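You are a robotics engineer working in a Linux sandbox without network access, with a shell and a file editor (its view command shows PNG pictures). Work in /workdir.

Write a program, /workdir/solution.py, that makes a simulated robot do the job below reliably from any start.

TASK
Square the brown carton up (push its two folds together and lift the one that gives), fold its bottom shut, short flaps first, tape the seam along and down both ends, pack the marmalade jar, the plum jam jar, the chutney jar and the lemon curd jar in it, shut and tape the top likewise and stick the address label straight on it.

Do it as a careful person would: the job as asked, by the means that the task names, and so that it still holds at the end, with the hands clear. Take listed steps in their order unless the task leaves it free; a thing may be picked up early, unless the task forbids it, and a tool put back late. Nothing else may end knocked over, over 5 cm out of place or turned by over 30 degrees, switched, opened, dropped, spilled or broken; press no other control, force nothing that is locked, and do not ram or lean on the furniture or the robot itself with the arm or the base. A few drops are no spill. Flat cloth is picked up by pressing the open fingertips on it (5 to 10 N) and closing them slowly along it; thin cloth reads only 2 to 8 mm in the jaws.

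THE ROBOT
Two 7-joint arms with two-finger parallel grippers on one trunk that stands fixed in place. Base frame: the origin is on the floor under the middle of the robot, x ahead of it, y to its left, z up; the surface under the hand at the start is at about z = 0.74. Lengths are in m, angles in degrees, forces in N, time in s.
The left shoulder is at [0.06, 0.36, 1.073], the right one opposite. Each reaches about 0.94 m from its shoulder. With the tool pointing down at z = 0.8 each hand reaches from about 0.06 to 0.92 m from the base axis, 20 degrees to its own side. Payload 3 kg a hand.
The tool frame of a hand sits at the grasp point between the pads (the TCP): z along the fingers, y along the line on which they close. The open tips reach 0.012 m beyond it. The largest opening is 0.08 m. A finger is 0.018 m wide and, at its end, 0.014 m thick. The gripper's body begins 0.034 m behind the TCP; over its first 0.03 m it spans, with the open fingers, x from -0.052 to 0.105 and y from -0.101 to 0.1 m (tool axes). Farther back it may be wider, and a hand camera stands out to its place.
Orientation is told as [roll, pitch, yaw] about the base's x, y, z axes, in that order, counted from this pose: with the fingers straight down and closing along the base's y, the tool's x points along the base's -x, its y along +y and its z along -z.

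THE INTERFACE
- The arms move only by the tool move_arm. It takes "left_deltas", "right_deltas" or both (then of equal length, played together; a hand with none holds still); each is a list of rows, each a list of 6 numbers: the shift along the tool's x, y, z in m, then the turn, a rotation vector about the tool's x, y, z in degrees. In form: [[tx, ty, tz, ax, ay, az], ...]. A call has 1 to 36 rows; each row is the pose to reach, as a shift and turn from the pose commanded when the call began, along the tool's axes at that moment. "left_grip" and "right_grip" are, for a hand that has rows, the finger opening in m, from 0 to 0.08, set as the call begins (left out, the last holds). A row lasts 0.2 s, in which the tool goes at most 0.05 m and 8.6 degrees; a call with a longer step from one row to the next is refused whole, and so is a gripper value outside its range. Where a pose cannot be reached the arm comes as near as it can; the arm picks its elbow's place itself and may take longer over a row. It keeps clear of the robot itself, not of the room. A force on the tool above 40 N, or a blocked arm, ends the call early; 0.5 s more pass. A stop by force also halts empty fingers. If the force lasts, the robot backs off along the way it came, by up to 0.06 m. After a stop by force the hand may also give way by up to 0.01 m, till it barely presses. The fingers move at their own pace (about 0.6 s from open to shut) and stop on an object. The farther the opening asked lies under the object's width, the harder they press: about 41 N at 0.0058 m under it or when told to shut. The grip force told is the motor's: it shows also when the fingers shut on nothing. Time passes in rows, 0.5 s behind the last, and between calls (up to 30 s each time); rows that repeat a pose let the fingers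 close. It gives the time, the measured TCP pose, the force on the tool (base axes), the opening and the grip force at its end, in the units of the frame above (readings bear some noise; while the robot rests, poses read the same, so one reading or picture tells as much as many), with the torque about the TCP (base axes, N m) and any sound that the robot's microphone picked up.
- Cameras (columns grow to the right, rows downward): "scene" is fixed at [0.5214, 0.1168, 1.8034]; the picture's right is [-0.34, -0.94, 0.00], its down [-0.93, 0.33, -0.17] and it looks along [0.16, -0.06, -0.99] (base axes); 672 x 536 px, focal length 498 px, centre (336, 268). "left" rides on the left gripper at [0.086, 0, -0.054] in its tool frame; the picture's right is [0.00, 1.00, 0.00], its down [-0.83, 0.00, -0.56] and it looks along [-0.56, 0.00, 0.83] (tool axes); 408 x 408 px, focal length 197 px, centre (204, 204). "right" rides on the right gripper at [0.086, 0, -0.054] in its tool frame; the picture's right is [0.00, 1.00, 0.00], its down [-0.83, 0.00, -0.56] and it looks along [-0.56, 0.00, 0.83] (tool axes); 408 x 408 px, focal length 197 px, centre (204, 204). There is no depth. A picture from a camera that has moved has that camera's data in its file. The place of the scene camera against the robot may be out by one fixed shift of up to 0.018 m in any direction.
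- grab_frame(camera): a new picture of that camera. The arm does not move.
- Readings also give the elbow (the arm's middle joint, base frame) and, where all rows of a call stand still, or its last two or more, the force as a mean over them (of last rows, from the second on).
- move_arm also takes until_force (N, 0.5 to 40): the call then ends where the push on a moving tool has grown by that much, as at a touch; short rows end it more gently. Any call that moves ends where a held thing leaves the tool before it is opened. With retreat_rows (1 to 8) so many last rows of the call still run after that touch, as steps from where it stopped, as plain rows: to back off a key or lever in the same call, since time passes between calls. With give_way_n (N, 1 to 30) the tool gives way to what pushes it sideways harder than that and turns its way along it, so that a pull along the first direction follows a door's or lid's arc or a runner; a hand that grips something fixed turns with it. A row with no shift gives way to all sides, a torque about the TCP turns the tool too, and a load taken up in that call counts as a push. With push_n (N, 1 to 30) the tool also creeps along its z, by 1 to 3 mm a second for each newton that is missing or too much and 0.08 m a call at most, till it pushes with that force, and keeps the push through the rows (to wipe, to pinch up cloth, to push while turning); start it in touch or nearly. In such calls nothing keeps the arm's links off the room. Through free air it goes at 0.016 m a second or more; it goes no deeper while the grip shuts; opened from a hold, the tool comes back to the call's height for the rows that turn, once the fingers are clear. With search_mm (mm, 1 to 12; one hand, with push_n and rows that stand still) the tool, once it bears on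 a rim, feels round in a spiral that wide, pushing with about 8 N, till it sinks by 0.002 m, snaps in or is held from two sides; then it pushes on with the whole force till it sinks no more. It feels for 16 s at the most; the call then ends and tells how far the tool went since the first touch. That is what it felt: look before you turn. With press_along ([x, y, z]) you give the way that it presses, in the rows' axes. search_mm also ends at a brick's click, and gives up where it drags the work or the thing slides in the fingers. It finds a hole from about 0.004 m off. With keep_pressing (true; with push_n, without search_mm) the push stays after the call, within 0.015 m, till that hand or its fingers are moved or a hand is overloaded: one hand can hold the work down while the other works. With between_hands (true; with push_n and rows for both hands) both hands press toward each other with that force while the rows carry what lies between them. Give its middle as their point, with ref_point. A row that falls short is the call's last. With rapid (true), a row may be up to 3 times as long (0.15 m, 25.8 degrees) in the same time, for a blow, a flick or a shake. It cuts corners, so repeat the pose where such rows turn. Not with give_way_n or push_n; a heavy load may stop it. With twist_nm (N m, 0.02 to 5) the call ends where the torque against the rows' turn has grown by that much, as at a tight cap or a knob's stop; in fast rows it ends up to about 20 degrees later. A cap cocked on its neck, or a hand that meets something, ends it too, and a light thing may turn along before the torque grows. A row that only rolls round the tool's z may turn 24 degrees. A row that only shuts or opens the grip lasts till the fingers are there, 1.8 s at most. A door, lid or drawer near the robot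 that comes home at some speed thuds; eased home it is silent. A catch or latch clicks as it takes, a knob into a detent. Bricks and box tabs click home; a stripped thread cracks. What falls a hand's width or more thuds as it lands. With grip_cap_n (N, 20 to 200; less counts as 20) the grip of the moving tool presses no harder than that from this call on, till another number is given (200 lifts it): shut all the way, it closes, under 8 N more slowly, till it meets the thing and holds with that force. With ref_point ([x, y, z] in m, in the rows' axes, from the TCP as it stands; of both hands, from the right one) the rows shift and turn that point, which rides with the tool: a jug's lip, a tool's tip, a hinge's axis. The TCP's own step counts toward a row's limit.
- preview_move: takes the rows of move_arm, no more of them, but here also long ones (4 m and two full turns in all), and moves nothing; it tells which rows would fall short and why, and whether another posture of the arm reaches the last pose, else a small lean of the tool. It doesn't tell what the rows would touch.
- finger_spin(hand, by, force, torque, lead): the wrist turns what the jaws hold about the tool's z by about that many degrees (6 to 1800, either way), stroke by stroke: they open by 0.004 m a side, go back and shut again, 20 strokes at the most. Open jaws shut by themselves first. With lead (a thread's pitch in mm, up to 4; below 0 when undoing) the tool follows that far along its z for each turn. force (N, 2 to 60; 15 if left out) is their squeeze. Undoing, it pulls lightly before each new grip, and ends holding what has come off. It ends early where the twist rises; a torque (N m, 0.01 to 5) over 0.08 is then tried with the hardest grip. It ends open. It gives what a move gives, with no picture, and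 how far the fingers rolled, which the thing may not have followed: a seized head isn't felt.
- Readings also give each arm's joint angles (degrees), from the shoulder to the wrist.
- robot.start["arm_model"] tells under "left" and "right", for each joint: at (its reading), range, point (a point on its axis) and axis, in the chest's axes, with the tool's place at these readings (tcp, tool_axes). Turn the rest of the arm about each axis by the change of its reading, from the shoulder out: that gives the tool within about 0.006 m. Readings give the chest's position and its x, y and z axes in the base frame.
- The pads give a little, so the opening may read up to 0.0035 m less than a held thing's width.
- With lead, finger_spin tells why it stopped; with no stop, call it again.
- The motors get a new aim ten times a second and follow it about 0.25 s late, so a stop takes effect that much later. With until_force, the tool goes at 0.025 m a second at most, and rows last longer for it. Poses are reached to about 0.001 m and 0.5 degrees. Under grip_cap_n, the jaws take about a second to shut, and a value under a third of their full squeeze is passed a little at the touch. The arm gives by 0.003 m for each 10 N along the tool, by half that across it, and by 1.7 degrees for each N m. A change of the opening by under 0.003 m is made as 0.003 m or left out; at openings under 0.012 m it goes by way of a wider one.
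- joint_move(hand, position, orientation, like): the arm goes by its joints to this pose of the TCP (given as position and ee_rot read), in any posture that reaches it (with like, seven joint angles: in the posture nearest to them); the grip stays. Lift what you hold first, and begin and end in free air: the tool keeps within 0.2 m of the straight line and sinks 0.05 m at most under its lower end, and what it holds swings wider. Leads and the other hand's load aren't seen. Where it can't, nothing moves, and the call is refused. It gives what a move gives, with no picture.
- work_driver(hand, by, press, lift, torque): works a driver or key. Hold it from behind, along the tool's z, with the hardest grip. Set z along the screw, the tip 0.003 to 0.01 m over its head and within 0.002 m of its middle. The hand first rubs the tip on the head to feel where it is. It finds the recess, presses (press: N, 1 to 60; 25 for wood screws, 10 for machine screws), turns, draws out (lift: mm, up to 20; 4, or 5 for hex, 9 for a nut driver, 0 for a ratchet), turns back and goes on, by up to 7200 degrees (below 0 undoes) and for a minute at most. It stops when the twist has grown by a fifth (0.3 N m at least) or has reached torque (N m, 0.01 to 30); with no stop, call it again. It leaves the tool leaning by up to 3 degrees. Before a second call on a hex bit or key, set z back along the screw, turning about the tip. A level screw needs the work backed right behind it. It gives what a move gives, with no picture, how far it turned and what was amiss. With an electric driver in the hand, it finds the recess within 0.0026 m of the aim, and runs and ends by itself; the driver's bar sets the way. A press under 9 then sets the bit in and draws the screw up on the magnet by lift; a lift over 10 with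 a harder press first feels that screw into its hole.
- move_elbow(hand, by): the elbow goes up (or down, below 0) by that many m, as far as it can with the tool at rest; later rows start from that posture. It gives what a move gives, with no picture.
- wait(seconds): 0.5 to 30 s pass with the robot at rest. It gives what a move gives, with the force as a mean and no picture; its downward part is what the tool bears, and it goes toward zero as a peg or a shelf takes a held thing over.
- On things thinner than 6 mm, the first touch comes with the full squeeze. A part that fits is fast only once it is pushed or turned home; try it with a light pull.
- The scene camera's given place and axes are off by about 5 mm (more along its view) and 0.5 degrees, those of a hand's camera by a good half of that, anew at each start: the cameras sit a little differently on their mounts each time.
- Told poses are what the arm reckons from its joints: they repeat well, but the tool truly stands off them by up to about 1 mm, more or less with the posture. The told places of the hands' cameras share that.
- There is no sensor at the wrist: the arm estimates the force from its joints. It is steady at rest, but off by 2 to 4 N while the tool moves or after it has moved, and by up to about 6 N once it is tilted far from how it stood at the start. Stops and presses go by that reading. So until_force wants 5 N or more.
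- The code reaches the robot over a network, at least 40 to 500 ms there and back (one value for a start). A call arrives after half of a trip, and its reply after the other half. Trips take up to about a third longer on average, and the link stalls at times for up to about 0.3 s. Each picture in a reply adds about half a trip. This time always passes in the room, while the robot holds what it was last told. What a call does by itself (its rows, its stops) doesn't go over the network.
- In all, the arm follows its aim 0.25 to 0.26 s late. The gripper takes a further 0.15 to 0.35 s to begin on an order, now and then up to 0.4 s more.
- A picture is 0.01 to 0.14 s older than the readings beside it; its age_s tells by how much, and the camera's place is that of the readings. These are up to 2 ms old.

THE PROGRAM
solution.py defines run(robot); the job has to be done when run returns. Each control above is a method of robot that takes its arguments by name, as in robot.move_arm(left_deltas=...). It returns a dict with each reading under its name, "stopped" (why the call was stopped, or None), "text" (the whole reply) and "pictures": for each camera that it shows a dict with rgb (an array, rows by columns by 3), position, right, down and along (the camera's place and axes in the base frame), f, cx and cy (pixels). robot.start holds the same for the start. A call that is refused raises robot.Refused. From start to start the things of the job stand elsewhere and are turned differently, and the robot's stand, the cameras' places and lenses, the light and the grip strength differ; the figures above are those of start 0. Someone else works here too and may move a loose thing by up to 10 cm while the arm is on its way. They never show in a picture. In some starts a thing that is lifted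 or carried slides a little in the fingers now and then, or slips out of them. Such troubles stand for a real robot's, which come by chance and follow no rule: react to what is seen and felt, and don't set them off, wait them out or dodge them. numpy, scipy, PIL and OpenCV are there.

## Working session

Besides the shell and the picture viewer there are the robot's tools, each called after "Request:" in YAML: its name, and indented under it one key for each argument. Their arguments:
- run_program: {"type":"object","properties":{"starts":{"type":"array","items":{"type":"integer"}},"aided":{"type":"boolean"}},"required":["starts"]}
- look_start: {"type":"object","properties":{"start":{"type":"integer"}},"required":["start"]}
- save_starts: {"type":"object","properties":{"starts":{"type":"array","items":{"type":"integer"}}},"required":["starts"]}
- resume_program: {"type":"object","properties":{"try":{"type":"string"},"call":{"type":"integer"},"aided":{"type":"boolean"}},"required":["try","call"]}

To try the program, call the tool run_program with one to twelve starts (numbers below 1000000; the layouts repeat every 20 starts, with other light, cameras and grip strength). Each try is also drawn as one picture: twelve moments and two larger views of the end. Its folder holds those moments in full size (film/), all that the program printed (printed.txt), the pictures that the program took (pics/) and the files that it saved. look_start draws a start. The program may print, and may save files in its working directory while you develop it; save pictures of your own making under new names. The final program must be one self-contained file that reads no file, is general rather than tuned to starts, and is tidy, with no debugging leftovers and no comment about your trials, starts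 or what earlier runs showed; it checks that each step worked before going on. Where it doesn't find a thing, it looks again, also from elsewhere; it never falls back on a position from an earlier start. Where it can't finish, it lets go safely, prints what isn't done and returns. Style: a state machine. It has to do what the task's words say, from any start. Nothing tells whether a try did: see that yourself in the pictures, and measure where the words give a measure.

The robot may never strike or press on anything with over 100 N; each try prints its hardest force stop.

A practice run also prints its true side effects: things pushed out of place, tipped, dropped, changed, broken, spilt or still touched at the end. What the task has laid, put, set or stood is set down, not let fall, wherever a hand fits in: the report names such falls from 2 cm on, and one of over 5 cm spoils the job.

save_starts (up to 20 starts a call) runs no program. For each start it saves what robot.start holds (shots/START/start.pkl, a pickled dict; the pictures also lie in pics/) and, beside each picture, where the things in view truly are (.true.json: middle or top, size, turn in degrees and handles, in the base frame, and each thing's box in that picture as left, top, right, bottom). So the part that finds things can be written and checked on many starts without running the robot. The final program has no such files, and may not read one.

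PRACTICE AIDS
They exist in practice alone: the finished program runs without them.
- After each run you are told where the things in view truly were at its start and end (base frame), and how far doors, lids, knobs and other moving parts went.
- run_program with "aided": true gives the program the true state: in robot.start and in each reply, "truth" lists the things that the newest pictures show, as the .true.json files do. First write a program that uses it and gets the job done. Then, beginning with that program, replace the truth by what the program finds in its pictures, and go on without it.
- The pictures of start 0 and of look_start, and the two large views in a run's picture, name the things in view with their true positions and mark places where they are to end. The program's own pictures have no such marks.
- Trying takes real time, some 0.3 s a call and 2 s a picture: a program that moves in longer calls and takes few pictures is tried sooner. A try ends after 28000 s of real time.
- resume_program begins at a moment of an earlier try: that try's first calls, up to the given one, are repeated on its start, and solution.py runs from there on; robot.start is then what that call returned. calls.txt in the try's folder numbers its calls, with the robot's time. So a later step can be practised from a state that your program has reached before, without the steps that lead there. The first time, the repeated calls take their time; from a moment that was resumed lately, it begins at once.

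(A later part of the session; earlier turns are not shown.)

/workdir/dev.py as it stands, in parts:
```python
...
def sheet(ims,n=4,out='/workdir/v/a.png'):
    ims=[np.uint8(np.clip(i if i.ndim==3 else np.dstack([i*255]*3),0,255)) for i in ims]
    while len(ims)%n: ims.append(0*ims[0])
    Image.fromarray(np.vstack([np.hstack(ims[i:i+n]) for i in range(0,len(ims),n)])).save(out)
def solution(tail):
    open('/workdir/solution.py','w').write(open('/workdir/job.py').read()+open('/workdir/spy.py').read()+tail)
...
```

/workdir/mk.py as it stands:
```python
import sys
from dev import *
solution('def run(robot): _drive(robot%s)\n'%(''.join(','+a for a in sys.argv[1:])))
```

Request:
run_program:
  starts: [5,3,11,12,6,19]
  aided: true

```text
start 5: the program ran to its end; ended at 173 s after 79 calls; force stops 0; side effects: parcel back bottom is still touched; parcel front bottom is still touched; picture: runs/055_start5/film.png
truly, at the start (base frame, m): brown carton middle [0.498, -0.186, 0.742], turned -77.0 degrees; marmalade jar middle [0.458, 0.146, 0.771], turned -103.0 degrees; brown carton inside top [0.454, -0.196, 0.818], turned -77.0 degrees; plum jam jar middle [0.456, 0.064, 0.771], turned -94.0 degrees; chutney jar middle [0.54, 0.145, 0.771], turned -85.0 degrees; lemon curd jar middle [0.538, 0.063, 0.771], turned -76.0 degrees; address label middle [0.644, 0.118, 0.815], turned -87.0 degrees; brown carton back top flap middle [0.617, -0.312, 0.751], turned to 0.0 degrees (shut 90.0, open 0.0); carton leaflet middle [0.861, -0.288, 0.873], turned -82.0 degrees; brown carton right top flap middle [0.62, -0.343, 0.744], turned to -0.0 degrees (shut 90.0, open 0.0); brown carton back wall middle [0.531, -0.332, 0.751], turned to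 178.0 degrees (shut 90.0, open 0.0); label feeder middle [0.67, 0.12, 0.777], turned -87.0 degrees; brown carton front top flap middle [0.584, -0.166, 0.742], turned to 0.0 degrees (shut 90.0, open 0.0); brown carton right wall middle [0.538, -0.362, 0.744], turned to 2.0 degrees (shut 90.0, open 0.0); brown carton left top flap middle [0.574, -0.138, 0.748], turned to 0.0 degrees (shut 90.0, open 0.0); brown carton left wall middle [0.491, -0.156, 0.748], turned to 2.0 degrees (shut 90.0, open 0.0)
truly, at the end (base frame, m): brown carton middle [0.412, -0.171, 0.866], turned -124.0 degrees; marmalade jar middle [0.458, 0.146, 0.771], turned -103.0 degrees; brown carton inside top [0.475, -0.214, 0.911], turned -124.0 degrees; plum jam jar middle [0.456, 0.064, 0.771], turned -94.0 degrees; lemon curd jar middle [0.538, 0.063, 0.771], turned -76.0 degrees; brown carton left bottom flap middle [0.511, -0.159, 0.913], turned to 89.7 degrees (shut 90.0, open 0.0); brown carton left wall middle [0.533, -0.128, 0.866], turned to 87.4 degrees (shut 90.0, open 0.0); brown carton front bottom flap middle [0.443, -0.192, 0.917], turned to 90.0 degrees (shut 90.0, open 0.0); brown carton back bottom flap middle [0.503, -0.241, 0.917], turned to 89.8 degrees (shut 90.0, open 0.0); brown carton back wall middle [0.535, -0.262, 0.866], turned to 92.6 degrees (shut 90.0, open 0.0); brown carton right bottom flap middle [0.436, -0.274, 0.913], turned to 89.7 degrees (shut 90.0, open 0.0); brown carton left top flap middle [0.534, -0.128, 0.782], turned to -1.0 degrees (shut 90.0, open 0.0); brown carton back top flap middle [0.534, -0.262, 0.778], turned to 1.4 degrees (shut 90.0, open 0.0); brown carton right wall middle [0.413, -0.305, 0.866], turned to 87.4 degrees (shut 90.0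, open 0.0); brown carton right top flap middle [0.413, -0.304, 0.782], turned to 0.9 degrees (shut 90.0, open 0.0); red tray middle [0.498, 0.105, 0.746], turned -91.0 degrees
truly, parts that move: brown carton back top flap turns from 90 (shut) to 0 (open) degrees: 0 at the start, 0 to 2.3 on the way, 1.4 at the end; brown carton right top flap turns from 90 (shut) to 0 (open) degrees: -0 at the start, -0 to 1.2 on the way, 0.9 at the end; brown carton back wall turns from 90 (shut) to 0 (open) degrees: 178 at the start, 78.2 to 178 on the way, 92.6 at the end; brown carton front top flap turns from 90 (shut) to 0 (open) degrees: 0 at the start, 0 to 3.1 on the way, 1.5 at the end; brown carton right wall turns from 90 (shut) to 0 (open) degrees: 2 at the start, 2 to 101.8 on the way, 87.4 at the end; brown carton left top flap turns from 90 (shut) to 0 (open) degrees: 0 at the start, -1 to 0 on the way, -1 at the end; brown carton left wall turns from 90 (shut) to 0 (open) degrees: 2 at the start, 2 to 101.8 on the way, 87.4 at the end; brown carton back bottom flap turns from 90 (shut) to 0 (open) degrees: 0 at the start, -12.4 to 90.3 on the way, 89.8 at the end
halted at take_gun call 79
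survey shove shove shove square stand fold_short fold_long hold_down take_gun

start 3: the program ran to its end; ended at 48 s after 22 calls; force stops 1, the hardest at 50 N; side effects: none; picture: runs/055_start3/film.png
truly, at the start (base frame, m): brown carton middle [0.536, -0.194, 0.742], turned -95.0 degrees; marmalade jar middle [0.429, 0.154, 0.771], turned -98.0 degrees; brown carton inside top [0.491, -0.19, 0.818], turned -95.0 degrees; plum jam jar middle [0.434, 0.073, 0.771], turned -89.0 degrees; chutney jar middle [0.511, 0.159, 0.771], turned -80.0 degrees; lemon curd jar middle [0.516, 0.078, 0.771], turned -71.0 degrees; address label middle [0.663, 0.131, 0.815], turned -120.0 degrees; brown carton left top flap middle [0.623, -0.171, 0.748], turned to 0.0 degrees (shut 90.0, open 0.0); brown carton front top flap middle [0.624, -0.202, 0.742], turned to 0.0 degrees (shut 90.0, open 0.0); brown carton left wall middle [0.538, -0.164, 0.748], turned to 2.0 degrees (shut 90.0, open 0.0); brown carton back top flap middle [0.612, -0.351, 0.751], turned to 0.0 degrees (shut 90.0, open 0.0); brown carton left bottom flap middle [0.454, -0.157, 0.748], turned to 0.0 degrees (shut 90.0, open 0.0); brown carton back wall middle [0.523, -0.344, 0.751], turned to 178.0 degrees (shut 90.0, open 0.0); brown carton front bottom flap middle [0.447, -0.187, 0.742], turned to 0.0 degrees (shut 90.0, open 0.0); carton leaflet middle [0.863, -0.251, 0.873], turned -88.0 degrees; brown carton back bottom flap middle [0.435, -0.336, 0.751], turned to 0.0 degrees (shut 90.0, open 0.0)
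truly, at the end (base frame, m): marmalade jar middle [0.429, 0.154, 0.771], turned -98.0 degrees; brown carton inside top [0.473, -0.142, 0.818], turned -99.0 degrees; plum jam jar middle [0.434, 0.073, 0.771], turned -89.0 degrees; chutney jar middle [0.511, 0.159, 0.771], turned -80.0 degrees; lemon curd jar middle [0.516, 0.078, 0.771], turned -71.0 degrees; address label middle [0.663, 0.131, 0.815], turned -120.0 degrees; brown carton right wall middle [0.488, -0.327, 0.744], turned to 2.0 degrees (shut 90.0, open 0.0); brown carton left wall middle [0.522, -0.119, 0.748], turned to 2.0 degrees (shut 90.0, open 0.0); brown carton back wall middle [0.493, -0.297, 0.751], turned to 178.0 degrees (shut 90.0, open 0.0); brown carton right top flap middle [0.572, -0.34, 0.744], turned to -0.0 degrees (shut 90.0, open 0.0); brown carton right bottom flap middle [0.404, -0.313, 0.744], turned to 0.0 degrees (shut 90.0, open 0.0); brown carton left top flap middle [0.605, -0.133, 0.748], turned to 0.0 degrees (shut 90.0, open 0.0); brown carton left bottom flap middle [0.438, -0.105, 0.748], turned to 0.0 degrees (shut 90.0, open 0.0); brown carton back top flap middle [0.58, -0.311, 0.751], turned to 0.0 degrees (shut 90.0, open 0.0); brown carton back bottom flap middle [0.405, -0.283, 0.751], turned to 0.1 degrees (shut 90.0, open 0.0); brown carton front top flap middle [0.604, -0.163, 0.742], turned to 0.0 degrees (shut 90.0, open 0.0)
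truly, parts that move: brown carton left top flap turns from 90 (shut) to 0 (open) degrees: 0 at the start, 0 to 0 on the way, 0 at the end; brown carton front top flap turns from 90 (shut) to 0 (open) degrees: 0 at the start, 0 to 0 on the way, 0 at the end; brown carton left wall turns from 90 (shut) to 0 (open) degrees: 2 at the start, 2 to 2 on the way, 2 at the end; brown carton back top flap turns from 90 (shut) to 0 (open) degrees: 0 at the start, 0 to 0 on the way, 0 at the end; brown carton left bottom flap turns from 90 (shut) to 0 (open) degrees: 0 at the start, 0 to 0 on the way, 0 at the end; brown carton back wall turns from 90 (shut) to 0 (open) degrees: 178 at the start, 178 to 178 on the way, 178 at the end; brown carton front bottom flap turns from 90 (shut) to 0 (open) degrees: 0 at the start, 0 to 0 on the way, 0 at the end; brown carton back bottom flap turns from 90 (shut) to 0 (open) degrees: 0 at the start, 0 to 0.1 on the way, 0.1 at the end
square: stopped in row 4 (left hand): the force on the tool passed its limit at 50 N (the readings are from after the stop); the commanded pose is now the measured one
halted at recover call 22
survey shove square recover

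start 11: the program ran to its end; ended at 66 s after 31 calls; force stops 1, the hardest at 40 N; side effects: none; picture: runs/055_start11/film.png
truly, at the start (base frame, m): marmalade jar middle [0.348, 0.088, 0.771], turned -19.0 degrees; brown carton inside top [0.378, -0.33, 0.818], turned 2.0 degrees; plum jam jar middle [0.429, 0.078, 0.771], turned -10.0 degrees; chutney jar middle [0.359, 0.169, 0.771], turned -1.0 degrees; lemon curd jar middle [0.44, 0.159, 0.771], turned 8.0 degrees; address label middle [0.563, 0.066, 0.815], turned -97.0 degrees; brown carton back bottom flap middle [0.529, -0.368, 0.751], turned to 0.0 degrees (shut 90.0, open 0.0); brown carton back wall middle [0.526, -0.28, 0.751], turned to 178.0 degrees (shut 90.0, open 0.0); brown carton back top flap middle [0.522, -0.191, 0.751], turned to 0.0 degrees (shut 90.0, open 0.0); brown carton front bottom flap middle [0.38, -0.374, 0.742], turned to 0.0 degrees (shut 90.0, open 0.0); label feeder middle [0.588, 0.062, 0.777], turned -97.0 degrees; red tape gun middle [0.451, -0.537, 0.769], turned -14.0 degrees; brown carton left bottom flap middle [0.349, -0.372, 0.748], turned to 0.0 degrees (shut 90.0, open 0.0); brown carton left wall middle [0.346, -0.287, 0.748], turned to 2.0 degrees (shut 90.0, open 0.0); carton leaflet middle [0.807, -0.223, 0.873], turned -85.0 degrees; brown carton front top flap middle [0.373, -0.197, 0.742], turned to 0.0 degrees (shut 90.0, open 0.0)
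truly, at the end (base frame, m): marmalade jar middle [0.348, 0.088, 0.771], turned -19.0 degrees; brown carton inside top [0.416, -0.157, 0.818], turned -91.0 degrees; plum jam jar middle [0.429, 0.078, 0.771], turned -10.0 degrees; chutney jar middle [0.359, 0.169, 0.771], turned -1.0 degrees; lemon curd jar middle [0.44, 0.159, 0.771], turned 8.0 degrees; address label middle [0.563, 0.066, 0.815], turned -97.0 degrees; brown carton right wall middle [0.459, -0.338, 0.744], turned to 2.0 degrees (shut 90.0, open 0.0); brown carton left wall middle [0.461, -0.128, 0.748], turned to 2.0 degrees (shut 90.0, open 0.0); red tape gun middle [0.451, -0.537, 0.769], turned -14.0 degrees; brown carton back wall middle [0.459, -0.308, 0.751], turned to 178.0 degrees (shut 90.0, open 0.0); brown carton right top flap middle [0.544, -0.339, 0.744], turned to -0.0 degrees (shut 90.0, open 0.0); brown carton left top flap middle [0.546, -0.128, 0.748], turned to 0.0 degrees (shut 90.0, open 0.0); brown carton right bottom flap middle [0.374, -0.337, 0.744], turned to -0.0 degrees (shut 90.0, open 0.0); brown carton left bottom flap middle [0.376, -0.127, 0.748], turned to 0.0 degrees (shut 90.0, open 0.0); brown carton back top flap middle [0.548, -0.309, 0.751], turned to 0.0 degrees (shut 90.0, open 0.0); brown carton back bottom flap middle [0.37, -0.307, 0.751], turned to 0.0 degrees (shut 90.0, open 0.0)
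truly, parts that move: brown carton back bottom flap turns from 90 (shut) to 0 (open) degrees: 0 at the start, 0 to 0 on the way, 0 at the end; brown carton back wall turns from 90 (shut) to 0 (open) degrees: 178 at the start, 178 to 178 on the way, 178 at the end; brown carton back top flap turns from 90 (shut) to 0 (open) degrees: 0 at the start, 0 to 0 on the way, 0 at the end; brown carton front bottom flap turns from 90 (shut) to 0 (open) degrees: 0 at the start, 0 to 0 on the way, 0 at the end; brown carton left bottom flap turns from 90 (shut) to 0 (open) degrees: 0 at the start, 0 to 0 on the way, 0 at the end; brown carton left wall turns from 90 (shut) to 0 (open) degrees: 2 at the start, 2 to 2 on the way, 2 at the end; brown carton front top flap turns from 90 (shut) to 0 (open) degrees: 0 at the start, 0 to 0 on the way, 0 at the end; brown carton left top flap turns from 90 (shut) to 0 (open) degrees: 0 at the start, 0 to 0 on the way, 0 at the end
square: stopped in row 4 (left hand): the force on the tool passed its limit at 40 N (the readings are from after the stop); the commanded pose is now the measured one
halted at recover call 31
survey shove shove square recover

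start 12: the program ran to its end; ended at 58 s after 29 calls; force stops 1, the hardest at 58 N; side effects: none; picture: runs/055_start12/film.png
truly, at the start (base frame, m): brown carton middle [0.398, -0.196, 0.742], turned -84.0 degrees; marmalade jar middle [0.355, 0.095, 0.771], turned -118.0 degrees; brown carton inside top [0.354, -0.201, 0.818], turned -84.0 degrees; plum jam jar middle [0.333, 0.016, 0.771], turned -109.0 degrees; chutney jar middle [0.434, 0.073, 0.771], turned -100.0 degrees; lemon curd jar middle [0.412, -0.006, 0.771], turned -91.0 degrees; address label middle [0.559, 0.031, 0.815], turned -90.0 degrees; brown carton back top flap middle [0.502, -0.336, 0.751], turned to 0.0 degrees (shut 90.0, open 0.0); brown carton front top flap middle [0.487, -0.187, 0.742], turned to 0.0 degrees (shut 90.0, open 0.0); brown carton left top flap middle [0.48, -0.157, 0.748], turned to 0.0 degrees (shut 90.0, open 0.0); label feeder middle [0.585, 0.031, 0.777], turned -90.0 degrees; brown carton back wall middle [0.414, -0.345, 0.751], turned to 178.0 degrees (shut 90.0, open 0.0); carton leaflet middle [0.787, -0.169, 0.873], turned -96.0 degrees; brown carton left wall middle [0.395, -0.166, 0.748], turned to 2.0 degrees (shut 90.0, open 0.0); red tape gun middle [0.442, -0.523, 0.769], turned 14.0 degrees; brown carton back bottom flap middle [0.326, -0.354, 0.751], turned to 0.0 degrees (shut 90.0, open 0.0)
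truly, at the end (base frame, m): marmalade jar middle [0.353, 0.099, 0.771], turned -117.0 degrees; plum jam jar middle [0.333, 0.019, 0.771], turned -108.0 degrees; chutney jar middle [0.433, 0.078, 0.771], turned -99.0 degrees; lemon curd jar middle [0.412, -0.002, 0.771], turned -90.0 degrees; address label middle [0.559, 0.031, 0.815], turned -90.0 degrees; red tape gun middle [0.443, -0.526, 0.769], turned 14.0 degrees; brown carton left wall middle [0.477, -0.141, 0.748], turned to 2.0 degrees (shut 90.0, open 0.0); brown carton right wall middle [0.455, -0.35, 0.744], turned to 2.0 degrees (shut 90.0, open 0.0); brown carton back wall middle [0.458, -0.32, 0.751], turned to 178.0 degrees (shut 90.0, open 0.0); brown carton left bottom flap middle [0.392, -0.132, 0.748], turned to 0.0 degrees (shut 90.0, open 0.0); label feeder middle [0.585, 0.031, 0.777], turned -90.0 degrees; brown carton right bottom flap middle [0.37, -0.341, 0.744], turned to -0.0 degrees (shut 90.0, open 0.0); brown carton left top flap middle [0.561, -0.15, 0.748], turned to 0.0 degrees (shut 90.0, open 0.0); red tray middle [0.383, 0.049, 0.746], turned -105.0 degrees; brown carton back top flap middle [0.546, -0.329, 0.751], turned to 0.4 degrees (shut 90.0, open 0.0); brown carton front bottom flap middle [0.385, -0.162, 0.742], turned to 0.0 degrees (shut 90.0, open 0.0)
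truly, parts that move: brown carton back top flap turns from 90 (shut) to 0 (open) degrees: 0 at the start, 0 to 0.4 on the way, 0.4 at the end; brown carton front top flap turns from 90 (shut) to 0 (open) degrees: 0 at the start, 0 to 0 on the way, 0 at the end; brown carton left top flap turns from 90 (shut) to 0 (open) degrees: 0 at the start, 0 to 0 on the way, 0 at the end; brown carton back wall turns from 90 (shut) to 0 (open) degrees: 178 at the start, 178 to 178 on the way, 178 at the end; brown carton left wall turns from 90 (shut) to 0 (open) degrees: 2 at the start, 2 to 2 on the way, 2 at the end; brown carton back bottom flap turns from 90 (shut) to 0 (open) degrees: 0 at the start, 0 to 0 on the way, 0 at the end; brown carton front bottom flap turns from 90 (shut) to 0 (open) degrees: 0 at the start, 0 to 0 on the way, 0 at the end; brown carton left bottom flap turns from 90 (shut) to 0 (open) degrees: 0 at the start, 0 to 0 on the way, 0 at the end
square: stopped in row 3 (left hand): the force on the tool passed its limit at 58 N (the readings are from after the stop); the commanded pose is now the measured one
halted at recover call 29
survey shove shove square recover

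start 6: the program ran to its end; ended at 47 s after 22 calls; force stops 1, the hardest at 40 N; side effects: none; picture: runs/055_start6/film.png
truly, at the start (base frame, m): marmalade jar middle [0.324, 0.146, 0.771], turned -102.0 degrees; brown carton inside top [0.37, -0.14, 0.818], turned -90.0 degrees; plum jam jar middle [0.324, 0.064, 0.771], turned -93.0 degrees; chutney jar middle [0.406, 0.146, 0.771], turned -84.0 degrees; lemon curd jar middle [0.406, 0.064, 0.771], turned -75.0 degrees; address label middle [0.539, 0.115, 0.815], turned -90.0 degrees; carton leaflet middle [0.76, -0.215, 0.873], turned -90.0 degrees; label feeder middle [0.565, 0.115, 0.777], turned -90.0 degrees; brown carton back top flap middle [0.504, -0.29, 0.751], turned to 0.0 degrees (shut 90.0, open 0.0); brown carton front top flap middle [0.504, -0.14, 0.742], turned to 0.0 degrees (shut 90.0, open 0.0); brown carton left top flap middle [0.5, -0.11, 0.748], turned to 0.0 degrees (shut 90.0, open 0.0); orange t-shirt middle [0.458, 0.514, 0.772], its own corners (two of the hem, then the upper outer ends) [[0.371, 0.507, 0.742], [0.444, 0.519, 0.741], [0.504, 0.416, 0.741], [0.4, 0.59, 0.741]], the middle of its top edge [0.546, 0.491, 0.742], 21% lying open; brown carton back wall middle [0.415, -0.29, 0.751], turned to 178.0 degrees (shut 90.0, open 0.0); brown carton left wall middle [0.415, -0.11, 0.748], turned to 2.0 degrees (shut 90.0, open 0.0); red tray middle [0.365, 0.105, 0.746], turned -90.0 degrees; red tape gun middle [0.44, -0.535, 0.769], turned 10.0 degrees
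truly, at the end (base frame, m): marmalade jar middle [0.324, 0.146, 0.771], turned -102.0 degrees; brown carton inside top [0.439, -0.132, 0.818], turned -97.0 degrees; plum jam jar middle [0.324, 0.064, 0.771], turned -93.0 degrees; chutney jar middle [0.406, 0.146, 0.771], turned -84.0 degrees; lemon curd jar middle [0.406, 0.064, 0.771], turned -75.0 degrees; address label middle [0.539, 0.115, 0.815], turned -90.0 degrees; brown carton right wall middle [0.463, -0.316, 0.744], turned to 2.0 degrees (shut 90.0, open 0.0); brown carton left wall middle [0.487, -0.107, 0.748], turned to 2.0 degrees (shut 90.0, open 0.0); brown carton back wall middle [0.466, -0.286, 0.751], turned to 178.0 degrees (shut 90.0, open 0.0); brown carton right bottom flap middle [0.378, -0.306, 0.744], turned to -0.0 degrees (shut 90.0, open 0.0); brown carton right top flap middle [0.547, -0.326, 0.744], turned to -0.0 degrees (shut 90.0, open 0.0); red tape gun middle [0.44, -0.535, 0.769], turned 10.0 degrees; brown carton left bottom flap middle [0.402, -0.097, 0.748], turned to 0.0 degrees (shut 90.0, open 0.0); brown carton left top flap middle [0.571, -0.117, 0.748], turned to 0.0 degrees (shut 90.0, open 0.0); brown carton back bottom flap middle [0.378, -0.276, 0.751], turned to 0.0 degrees (shut 90.0, open 0.0); label feeder middle [0.565, 0.115, 0.777], turned -90.0 degrees
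truly, parts that move: brown carton back top flap turns from 90 (shut) to 0 (open) degrees: 0 at the start, 0 to 0.4 on the way, 0.4 at the end; brown carton front top flap turns from 90 (shut) to 0 (open) degrees: 0 at the start, 0 to 0 on the way, 0 at the end; brown carton left top flap turns from 90 (shut) to 0 (open) degrees: 0 at the start, 0 to 0 on the way, 0 at the end; brown carton back wall turns from 90 (shut) to 0 (open) degrees: 178 at the start, 178 to 178 on the way, 178 at the end; brown carton left wall turns from 90 (shut) to 0 (open) degrees: 2 at the start, 2 to 2 on the way, 2 at the end; brown carton back bottom flap turns from 90 (shut) to 0 (open) degrees: 0 at the start, 0 to 0 on the way, 0 at the end; brown carton left bottom flap turns from 90 (shut) to 0 (open) degrees: 0 at the start, 0 to 0 on the way, 0 at the end; brown carton front bottom flap turns from 90 (shut) to 0 (open) degrees: 0 at the start, 0 to 0.1 on the way, 0.1 at the end
square: stopped in row 3 (left hand): the force on the tool passed its limit at 40 N (the readings are from after the stop); the commanded pose is now the measured one
halted at recover call 22
survey shove square recover

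start 19: the program ran to its end; ended at 161 s after 70 calls; force stops 0; side effects: parcel back bottom is still touched; parcel front bottom is still touched; picture: runs/055_start19/film.png
truly, at the start (base frame, m): marmalade jar middle [0.427, 0.114, 0.771], turned 63.0 degrees; brown carton inside top [0.468, -0.133, 0.818], turned -58.0 degrees; plum jam jar middle [0.448, 0.193, 0.771], turned 72.0 degrees; chutney jar middle [0.348, 0.135, 0.771], turned 81.0 degrees; lemon curd jar middle [0.369, 0.215, 0.771], turned 90.0 degrees; address label middle [0.612, 0.106, 0.815], turned -102.0 degrees; brown carton back wall middle [0.586, -0.235, 0.751], turned to 178.0 degrees (shut 90.0, open 0.0); brown carton back top flap middle [0.661, -0.187, 0.751], turned to 0.0 degrees (shut 90.0, open 0.0); brown carton back bottom flap middle [0.511, -0.283, 0.751], turned to 0.0 degrees (shut 90.0, open 0.0); brown carton front top flap middle [0.58, -0.061, 0.742], turned to 0.0 degrees (shut 90.0, open 0.0); brown carton left wall middle [0.489, -0.083, 0.748], turned to 2.0 degrees (shut 90.0, open 0.0); brown carton front bottom flap middle [0.431, -0.156, 0.742], turned to 0.0 degrees (shut 90.0, open 0.0); carton leaflet middle [0.854, -0.162, 0.873], turned -82.0 degrees; brown carton left top flap middle [0.561, -0.038, 0.748], turned to 0.0 degrees (shut 90.0, open 0.0); brown carton left bottom flap middle [0.418, -0.129, 0.748], turned to 0.0 degrees (shut 90.0, open 0.0); orange t-shirt middle [0.508, 0.514, 0.772], its own corners (two of the hem, then the upper outer ends) [[0.421, 0.507, 0.742], [0.494, 0.519, 0.741], [0.554, 0.416, 0.741], [0.45, 0.59, 0.741]], the middle of its top edge [0.596, 0.491, 0.742], 21% lying open
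truly, at the end (base frame, m): brown carton middle [0.413, -0.174, 0.866], turned -124.0 degrees; marmalade jar middle [0.427, 0.114, 0.771], turned 63.0 degrees; brown carton inside top [0.477, -0.218, 0.911], turned -124.0 degrees; chutney jar middle [0.348, 0.135, 0.771], turned 81.0 degrees; lemon curd jar middle [0.369, 0.215, 0.771], turned 90.0 degrees; address label middle [0.612, 0.106, 0.815], turned -102.0 degrees; brown carton left bottom flap middle [0.512, -0.163, 0.913], turned to 90.0 degrees (shut 90.0, open 0.0); brown carton left wall middle [0.535, -0.132, 0.866], turned to 87.4 degrees (shut 90.0, open 0.0); brown carton front bottom flap middle [0.445, -0.196, 0.917], turned to 90.3 degrees (shut 90.0, open 0.0); brown carton back bottom flap middle [0.505, -0.245, 0.917], turned to 90.1 degrees (shut 90.0, open 0.0); brown carton back wall middle [0.536, -0.267, 0.866], turned to 92.6 degrees (shut 90.0, open 0.0); brown carton right bottom flap middle [0.437, -0.278, 0.913], turned to 90.0 degrees (shut 90.0, open 0.0); brown carton left top flap middle [0.536, -0.132, 0.782], turned to -0.8 degrees (shut 90.0, open 0.0); brown carton front top flap middle [0.414, -0.175, 0.778], turned to 0.8 degrees (shut 90.0, open 0.0); brown carton back top flap middle [0.535, -0.266, 0.778], turned to 1.8 degrees (shut 90.0, open 0.0); brown carton right wall middle [0.414, -0.309, 0.866], turned to 87.4 degrees (shut 90.0, open 0.0)
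truly, parts that move: brown carton back wall turns from 90 (shut) to 0 (open) degrees: 178 at the start, 78.2 to 178 on the way, 92.6 at the end; brown carton back top flap turns from 90 (shut) to 0 (open) degrees: 0 at the start, 0 to 2.4 on the way, 1.8 at the end; brown carton back bottom flap turns from 90 (shut) to 0 (open) degrees: 0 at the start, -12.3 to 90.4 on the way, 90.1 at the end; brown carton front top flap turns from 90 (shut) to 0 (open) degrees: 0 at the start, 0 to 3 on the way, 0.8 at the end; brown carton left wall turns from 90 (shut) to 0 (open) degrees: 2 at the start, 2 to 101.8 on the way, 87.4 at the end; brown carton front bottom flap turns from 90 (shut) to 0 (open) degrees: 0 at the start, -1.2 to 90.4 on the way, 90.3 at the end; brown carton left top flap turns from 90 (shut) to 0 (open) degrees: 0 at the start, -0.8 to 0 on the way, -0.8 at the end; brown carton left bottom flap turns from 90 (shut) to 0 (open) degrees: 0 at the start, 0 to 165.5 on the way, 90 at the end
halted at take_gun call 70
survey shove shove square stand fold_short fold_long hold_down take_gun
```

```bash
cd /workdir
cat runs/055_start5/trace.txt | cut -c1-250 | grep -v "^   [0-9]" ; for s in 3 11 12 6; do tail -4 runs/055_start$s/trace.txt | cut -c1-250; done
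```

```text
== survey call 0 t0
  . locate (0.5176 -0.2596 -77.6) q0.21 2.2s
  . locate (0.5284 -0.3100 -78.3) q0.11 2.1s
  . locate (0.5364 -0.5284 3.8) q0.46 1.8s
  . locate (0.4966 0.1066 -0.4) q0.36 0.9s
  . locate (0.6410 0.1210 3.7) q0.36 0.1s
  . locate (0.7674 -0.3002 8.0) q0.34 1.2s
  . locate (0.5372 0.0656 0.0) q0.58 0.0s
  . locate (0.4562 0.1486 0.0) q0.53 0.0s
  . locate (0.4542 0.0676 0.0) q0.54 0.0s
  . locate (0.5374 0.1476 0.0) q0.40 0.0s
== inspect call 4 t5
  . recognise (0.5172 -0.2572 -77.1) lying skew 2 flaps [0, 0, 0, 0] q0.155
       true {'bottom_c': [0.4685, -0.2695, 0.746], 'yaw': -77.3, 'bottom': [None, 0, 0, 0], 'top_c': [0.56, -0.2485, 0.746], 'top': [None, 0, 0, 0], 'skew': 2} 0.8s
== shove call 7 t17
== inspect call 13 t29
  . recognise (0.5248 -0.2110 -90.6) lying skew 3 flaps [0, 0, 0, 0] q0.179
       true {'bottom_c': [0.48, -0.211, 0.746], 'yaw': -90.6, 'bottom': [None, 0, 0, 0], 'top_c': [0.5775, -0.212, 0.7465], 'top': [0, 0, 0, 0], 'skew': 2} 1.0s
== shove call 16 t32
== inspect call 22 t44
  . recognise (0.5330 -0.2150 -97.2) lying skew 2 flaps [0, 0, 0, 0] q0.164
       true {'bottom_c': [0.48, -0.208, 0.7465], 'yaw': -97.5, 'bottom': [0, 0, 0, 0], 'top_c': [0.581, -0.2215, 0.7465], 'top': [0, 0, 0, 0], 'skew': 2} 0.9s
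== shove call 25 t46
== inspect call 31 t58
  . recognise (0.5296 -0.2146 -99.2) lying skew 2 flaps [0, 0, 0, 0] q0.165
       true {'bottom_c': [0.4805, -0.2065, 0.746], 'yaw': -99.7, 'bottom': [None, 0, 0, 0], 'top_c': [0.5765, -0.2225, 0.7465], 'top': [0, 0, 0, 0], 'skew': 2} 1.0s
== square call 34 t60
== inspect call 43 t87
  . recognise (0.5054 -0.2300 -112.5) lying skew 55 flaps [0, 0, 0, 0] q0.158
       true {'bottom_c': [0.46, -0.209, 0.804], 'yaw': -112.4, 'bottom': [None, 0, 0, 0], 'top_c': [0.55, -0.2465, 0.804], 'top': [0, 0, 0, 0], 'skew': 53} 0.9s
== stand call 46 t93
== inspect call 55 t121
  . recognise (0.4750 -0.2180 -119.3) standing skew 50 flaps [-2, -2, -1, -2] q0.158
       true {'bottom_c': [0.4735, -0.218, 0.917], 'yaw': -119.4, 'bottom': [0, -1, 0, -1], 'top_c': [0.4735, -0.218, 0.82], 'top': [None, None, -1, 1], 'skew': 51} 2.0s
== fold_short call 58 t125
== inspect call 63 t139
  . recognise (0.4738 -0.2178 -124.1) standing skew 88 flaps [-2, -3, 96, 96] q0.190
       true {'bottom_c': [0.4735, -0.218, 0.917], 'yaw': -124.0, 'bottom': [-1, -2, 97, 98], 'top_c': [0.4735, -0.218, 0.82], 'top': [None, None, -1, 1], 'skew': 87} 3.3s
== fold_long call 66 t143
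== inspect call 71 t159
  . recognise (0.4734 -0.2172 -124.3) standing skew 88 flaps [44, 41, 89, 84] q0.190
       true {'bottom_c': [0.4735, -0.217, 0.917], 'yaw': -124.0, 'bottom': [45, 45, 90, 90], 'top_c': [0.4735, -0.217, 0.82], 'top': [None, None, -1, 1], 'skew': 87} 2.9s
== hold_down call 74 t162
== take_gun call 79 t173
   21 t46.1 m L [0.539, -0.025, 0.753] F[-5.6, 3.1, 18.0] g0.0000 q[43, 41, -4, 111, 16, 26, 106] R [0.474, -0.422, 0.754] F[-0.3, 0.3, 0.5] g0.0000 q[11, 24, -15, 149, 15, 8, -97] 
   22 t47.6 m L [0.539, -0.027, 0.753] F[0.4, -0.2, 1.0] g0.0000 q[44, 41, -5, 111, 16, 27, 108] R [0.476, -0.412, 0.754] F[-0.1, 0.8, -0.7] g0.0000 q[13, 24, -14, 149, 15, 8, -96] STOP stopped in row 4 (left hand): the force on the tool passed its l
  SETBACK stopped in row 4 (left hand): the force on the tool passed its limit at 50 N (the readings are from after the stop); the commanded pose is now the measured one
== recover call 22 t48
   30 t64.9 m L [0.464, -0.031, 0.753] F[-2.9, 0.3, 8.6] g0.0000 q[62, 37, -16, 122, 35, 22, 106] R [0.461, -0.432, 0.755] F[1.7, -0.3, 0.2] g0.0000 q[8, 23, -14, 152, 11, 6, -104] 
   31 t66.3 m L [0.464, -0.036, 0.753] F[0.6, -0.4, -0.9] g0.0000 q[63, 37, -16, 121, 35, 23, 108] R [0.462, -0.424, 0.755] F[0.4, -1.4, 0.9] g0.0000 q[9, 23, -14, 152, 11, 6, -103] STOP stopped in row 4 (left hand): the force on the tool passed its 
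  SETBACK stopped in row 4 (left hand): the force on the tool passed its limit at 40 N (the readings are from after the stop); the commanded pose is now the measured one
== recover call 31 t66
   26 t54.1 m L [0.484, -0.044, 0.899] F[-0.8, 0.5, 1.8] g0.0000 q[55, 19, -12, 121, 13, 38, 119] R [0.447, -0.444, 0.91] F[-2.1, -0.5, -2.2] g0.0000 q[20, -10, -33, 156, -17, 33, -83] 
   29 t57.7 m L [0.483, -0.044, 0.778] F[-0.6, 0.6, 0.0] g0.0099 q[58, 35, -14, 119, 25, 27, 110] R [0.447, -0.444, 0.785] F[-1.0, -0.8, -2.0] g0.0000 q[15, 17, -22, 155, 13, 10, -104] STOP stopped in row 3 (left hand): the force on the tool passed i
  SETBACK stopped in row 3 (left hand): the force on the tool passed its limit at 58 N (the readings are from after the stop); the commanded pose is now the measured one
== recover call 29 t58
   21 t45.9 m L [0.496, -0.008, 0.753] F[-4.9, 3.6, 12.2] g0.0000 q[49, 37, -8, 121, 23, 22, 105] R [0.449, -0.408, 0.755] F[0.1, 0.8, 1.5] g0.0000 q[10, 22, -13, 154, 9, 5, -94] 
   22 t47.3 m L [0.496, -0.009, 0.753] F[-0.5, 0.9, 0.2] g0.0095 q[50, 37, -9, 120, 23, 22, 106] R [0.449, -0.402, 0.754] F[0.5, 1.4, 0.5] g0.0000 q[11, 22, -12, 154, 9, 5, -93] STOP stopped in row 3 (left hand): the force on the tool passed its limi
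  SETBACK stopped in row 3 (left hand): the force on the tool passed its limit at 40 N (the readings are from after the stop); the commanded pose is now the measured one
== recover call 22 t47
```

```bash
cd /workdir; grep -A9 "== square" runs/055_start5/trace.txt | cut -c1-220;  grep -A9 "== square" runs/055_start19/trace.txt | cut -c1-220; grep -A4 "== square" runs/055_start3/trace.txt | cut -c1-220; ls runs/055_start3/film; python3 -c "
from dev import *
f=[sorted(glob.glob('runs/055_start%d/film/*.png'%n)) for n in (3,12,6,11)]
print([Image.open(x).size for x in f[0]][-3:])
ims=[np.array(Image.open(x[k]).convert('RGB').resize((640,480))) for x in f[:2] for k in(-2,-1)]
sheet(ims,2)"
```

```text
== square call 34 t60
   35 t66.8 m L [0.56, -0.016, 0.899] F[-0.1, -0.5, -1.1] g0.0000 q[36, 25, 0, 112, 6, 41, 113] R [0.498, -0.412, 0.906] F[-0.1, -0.3, 0.5] g0.0000 q[17, -1, -23, 148, -8, 34, -80] 
   38 t70.8 m L [0.56, -0.015, 0.772] F[0.5, -0.7, -0.4] g0.0000 q[41, 40, -4, 110, 13, 29, 107] R [0.498, -0.411, 0.776] F[-1.3, 0.5, 0.0] g0.0000 q[14, 22, -16, 147, 9, 13, -91] 
   39 t72.0 m L [0.56, -0.015, 0.753] F[-5.7, 1.5, 9.2] g0.0000 q[40, 42, -4, 109, 14, 28, 106] R [0.498, -0.411, 0.755] F[-1.1, 0.3, 0.0] g0.0000 q[11, 26, -14, 145, 10, 10, -92] 
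   40 t74.6 m L [0.561, -0.026, 0.753] F[1.0, 17.3, 3.9] g0.0000 q[44, 43, -6, 107, 16, 29, 106] R [0.5, -0.398, 0.774] F[-3.3, -16.7, 0.1] g0.0000 q[15, 22, -16, 146, 8, 13, -88] 
   41 t82.5 m L [0.557, -0.104, 0.808] F[-1.1, -0.7, -2.2] g0.0000 q[2, 55, 38, 98, 44, 40, 56] R [0.465, -0.327, 0.903] F[-0.4, -0.9, -0.5] g0.0000 q[43, -2, -33, 147, -24, 48, -39] 
   42 t85.5 m L [0.571, -0.073, 0.755] F[-4.7, -9.6, 10.3] g0.0000 q[21, 49, 17, 99, 28, 32, 75] R [0.448, -0.365, 0.876] F[-0.9, 0.3, 0.3] g0.0000 q[40, 0, -35, 150, -28, 43, -39] 
   43 t87.3 m L [0.58, -0.05, 0.988] F[-1.4, -0.6, -2.3] g0.0000 q[18, 24, 16, 103, 26, 53, 84] R [0.441, -0.384, 1.016] F[-1.3, -0.6, -1.3] g0.0000 q[41, -23, -35, 146, -33, 70, -41] 
== inspect call 43 t87
   44 t92.7 m L [0.556, -0.11, 1.064] F[1.1, 0.4, -1.5] g0.0796 q[16, 28, 34, 85, -17, 72, -60] R [0.464, -0.33, 1.07] F[-0.6, -2.0, 0.3] g0.0800 q[45, -32, -38, 144, -21, 64, -46] 
== square call 25 t48
   26 t54.5 m L [0.53, -0.023, 0.898] F[0.5, 0.4, 0.5] g0.0000 q[35, 22, 4, 116, 5, 39, 115] R [0.463, -0.417, 0.911] F[1.5, 0.7, 1.8] g0.0000 q[17, -8, -26, 154, -13, 33, -77] 
   29 t58.6 m L [0.53, -0.022, 0.769] F[1.5, 1.7, -2.3] g0.0000 q[43, 38, -4, 114, 14, 27, 107] R [0.464, -0.417, 0.776] F[0.4, -0.1, 0.5] g0.0000 q[12, 19, -16, 152, 9, 10, -92] 
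   30 t59.8 m L [0.529, -0.022, 0.753] F[-4.1, 4.2, 13.7] g0.0000 q[46, 40, -6, 113, 18, 26, 105] R [0.464, -0.418, 0.755] F[0.4, -2.1, 2.0] g0.0000 q[9, 23, -13, 151, 10, 7, -93] 
   31 t62.6 m L [0.53, -0.034, 0.753] F[1.5, 17.7, 6.9] g0.0000 q[47, 41, -7, 112, 18, 27, 106] R [0.466, -0.405, 0.774] F[-3.3, -20.9, 1.3] g0.0000 q[14, 20, -17, 152, 8, 10, -89] 
   32 t70.4 m L [0.556, -0.106, 0.807] F[-0.6, 3.4, -3.9] g0.0000 q[2, 55, 37, 98, 44, 41, 56] R [0.464, -0.328, 0.902] F[-0.1, -1.0, 1.5] g0.0000 q[44, -1, -35, 147, -24, 48, -39] 
   33 t73.4 m L [0.569, -0.076, 0.755] F[-7.5, -11.1, 14.6] g0.0000 q[21, 50, 18, 99, 28, 32, 74] R [0.447, -0.365, 0.877] F[0.8, 0.4, 3.0] g0.0000 q[41, 0, -36, 150, -28, 43, -39] 
   34 t75.2 m L [0.581, -0.051, 0.987] F[-0.4, -0.4, -0.5] g0.0000 q[18, 24, 16, 102, 26, 53, 84] R [0.44, -0.384, 1.016] F[0.2, -0.4, -1.0] g0.0000 q[42, -24, -36, 146, -34, 70, -41] 
== inspect call 34 t75
   35 t80.8 m L [0.556, -0.11, 1.063] F[0.9, 0.2, -0.8] g0.0798 q[15, 29, 37, 85, -18, 72, -60] R [0.463, -0.33, 1.07] F[-0.1, -0.5, 0.4] g0.0798 q[47, -32, -39, 144, -22, 64, -45] 
== square call 16 t33
   17 t40.6 m L [0.538, -0.026, 0.896] F[0.1, -0.4, 2.0] g0.0000 q[39, 23, 0, 115, 7, 40, 113] R [0.474, -0.422, 0.909] F[-0.3, 0.4, -0.1] g0.0000 q[21, -6, -30, 152, -12, 33, -78] 
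   20 t44.7 m L [0.539, -0.025, 0.768] F[0.5, -0.4, 0.9] g0.0000 q[44, 39, -5, 112, 16, 28, 106] R [0.475, -0.422, 0.776] F[-1.0, 0.2, -0.2] g0.0000 q[15, 20, -18, 150, 13, 11, -96] 
   21 t46.1 m L [0.539, -0.025, 0.753] F[-5.6, 3.1, 18.0] g0.0000 q[43, 41, -4, 111, 16, 26, 106] R [0.474, -0.422, 0.754] F[-0.3, 0.3, 0.5] g0.0000 q[11, 24, -15, 149, 15, 8, -97] 
   22 t47.6 m L [0.539, -0.027, 0.753] F[0.4, -0.2, 1.0] g0.0000 q[44, 41, -5, 111, 16, 27, 108] R [0.476, -0.412, 0.754] F[-0.1, 0.8, -0.7] g0.0000 q[13, 24, -14, 149, 15, 8, -96] STOP stopped in row 4 (left hand): the 
00_0s.png
01_17s.png
02_17s.png
03_23s.png
04_23s.png
05_29s.png
06_29s.png
07_41s.png
08_41s.png
09_46s.png
10_46s.png
11_48s.png
[(640, 400), (640, 400), (640, 400)]
```

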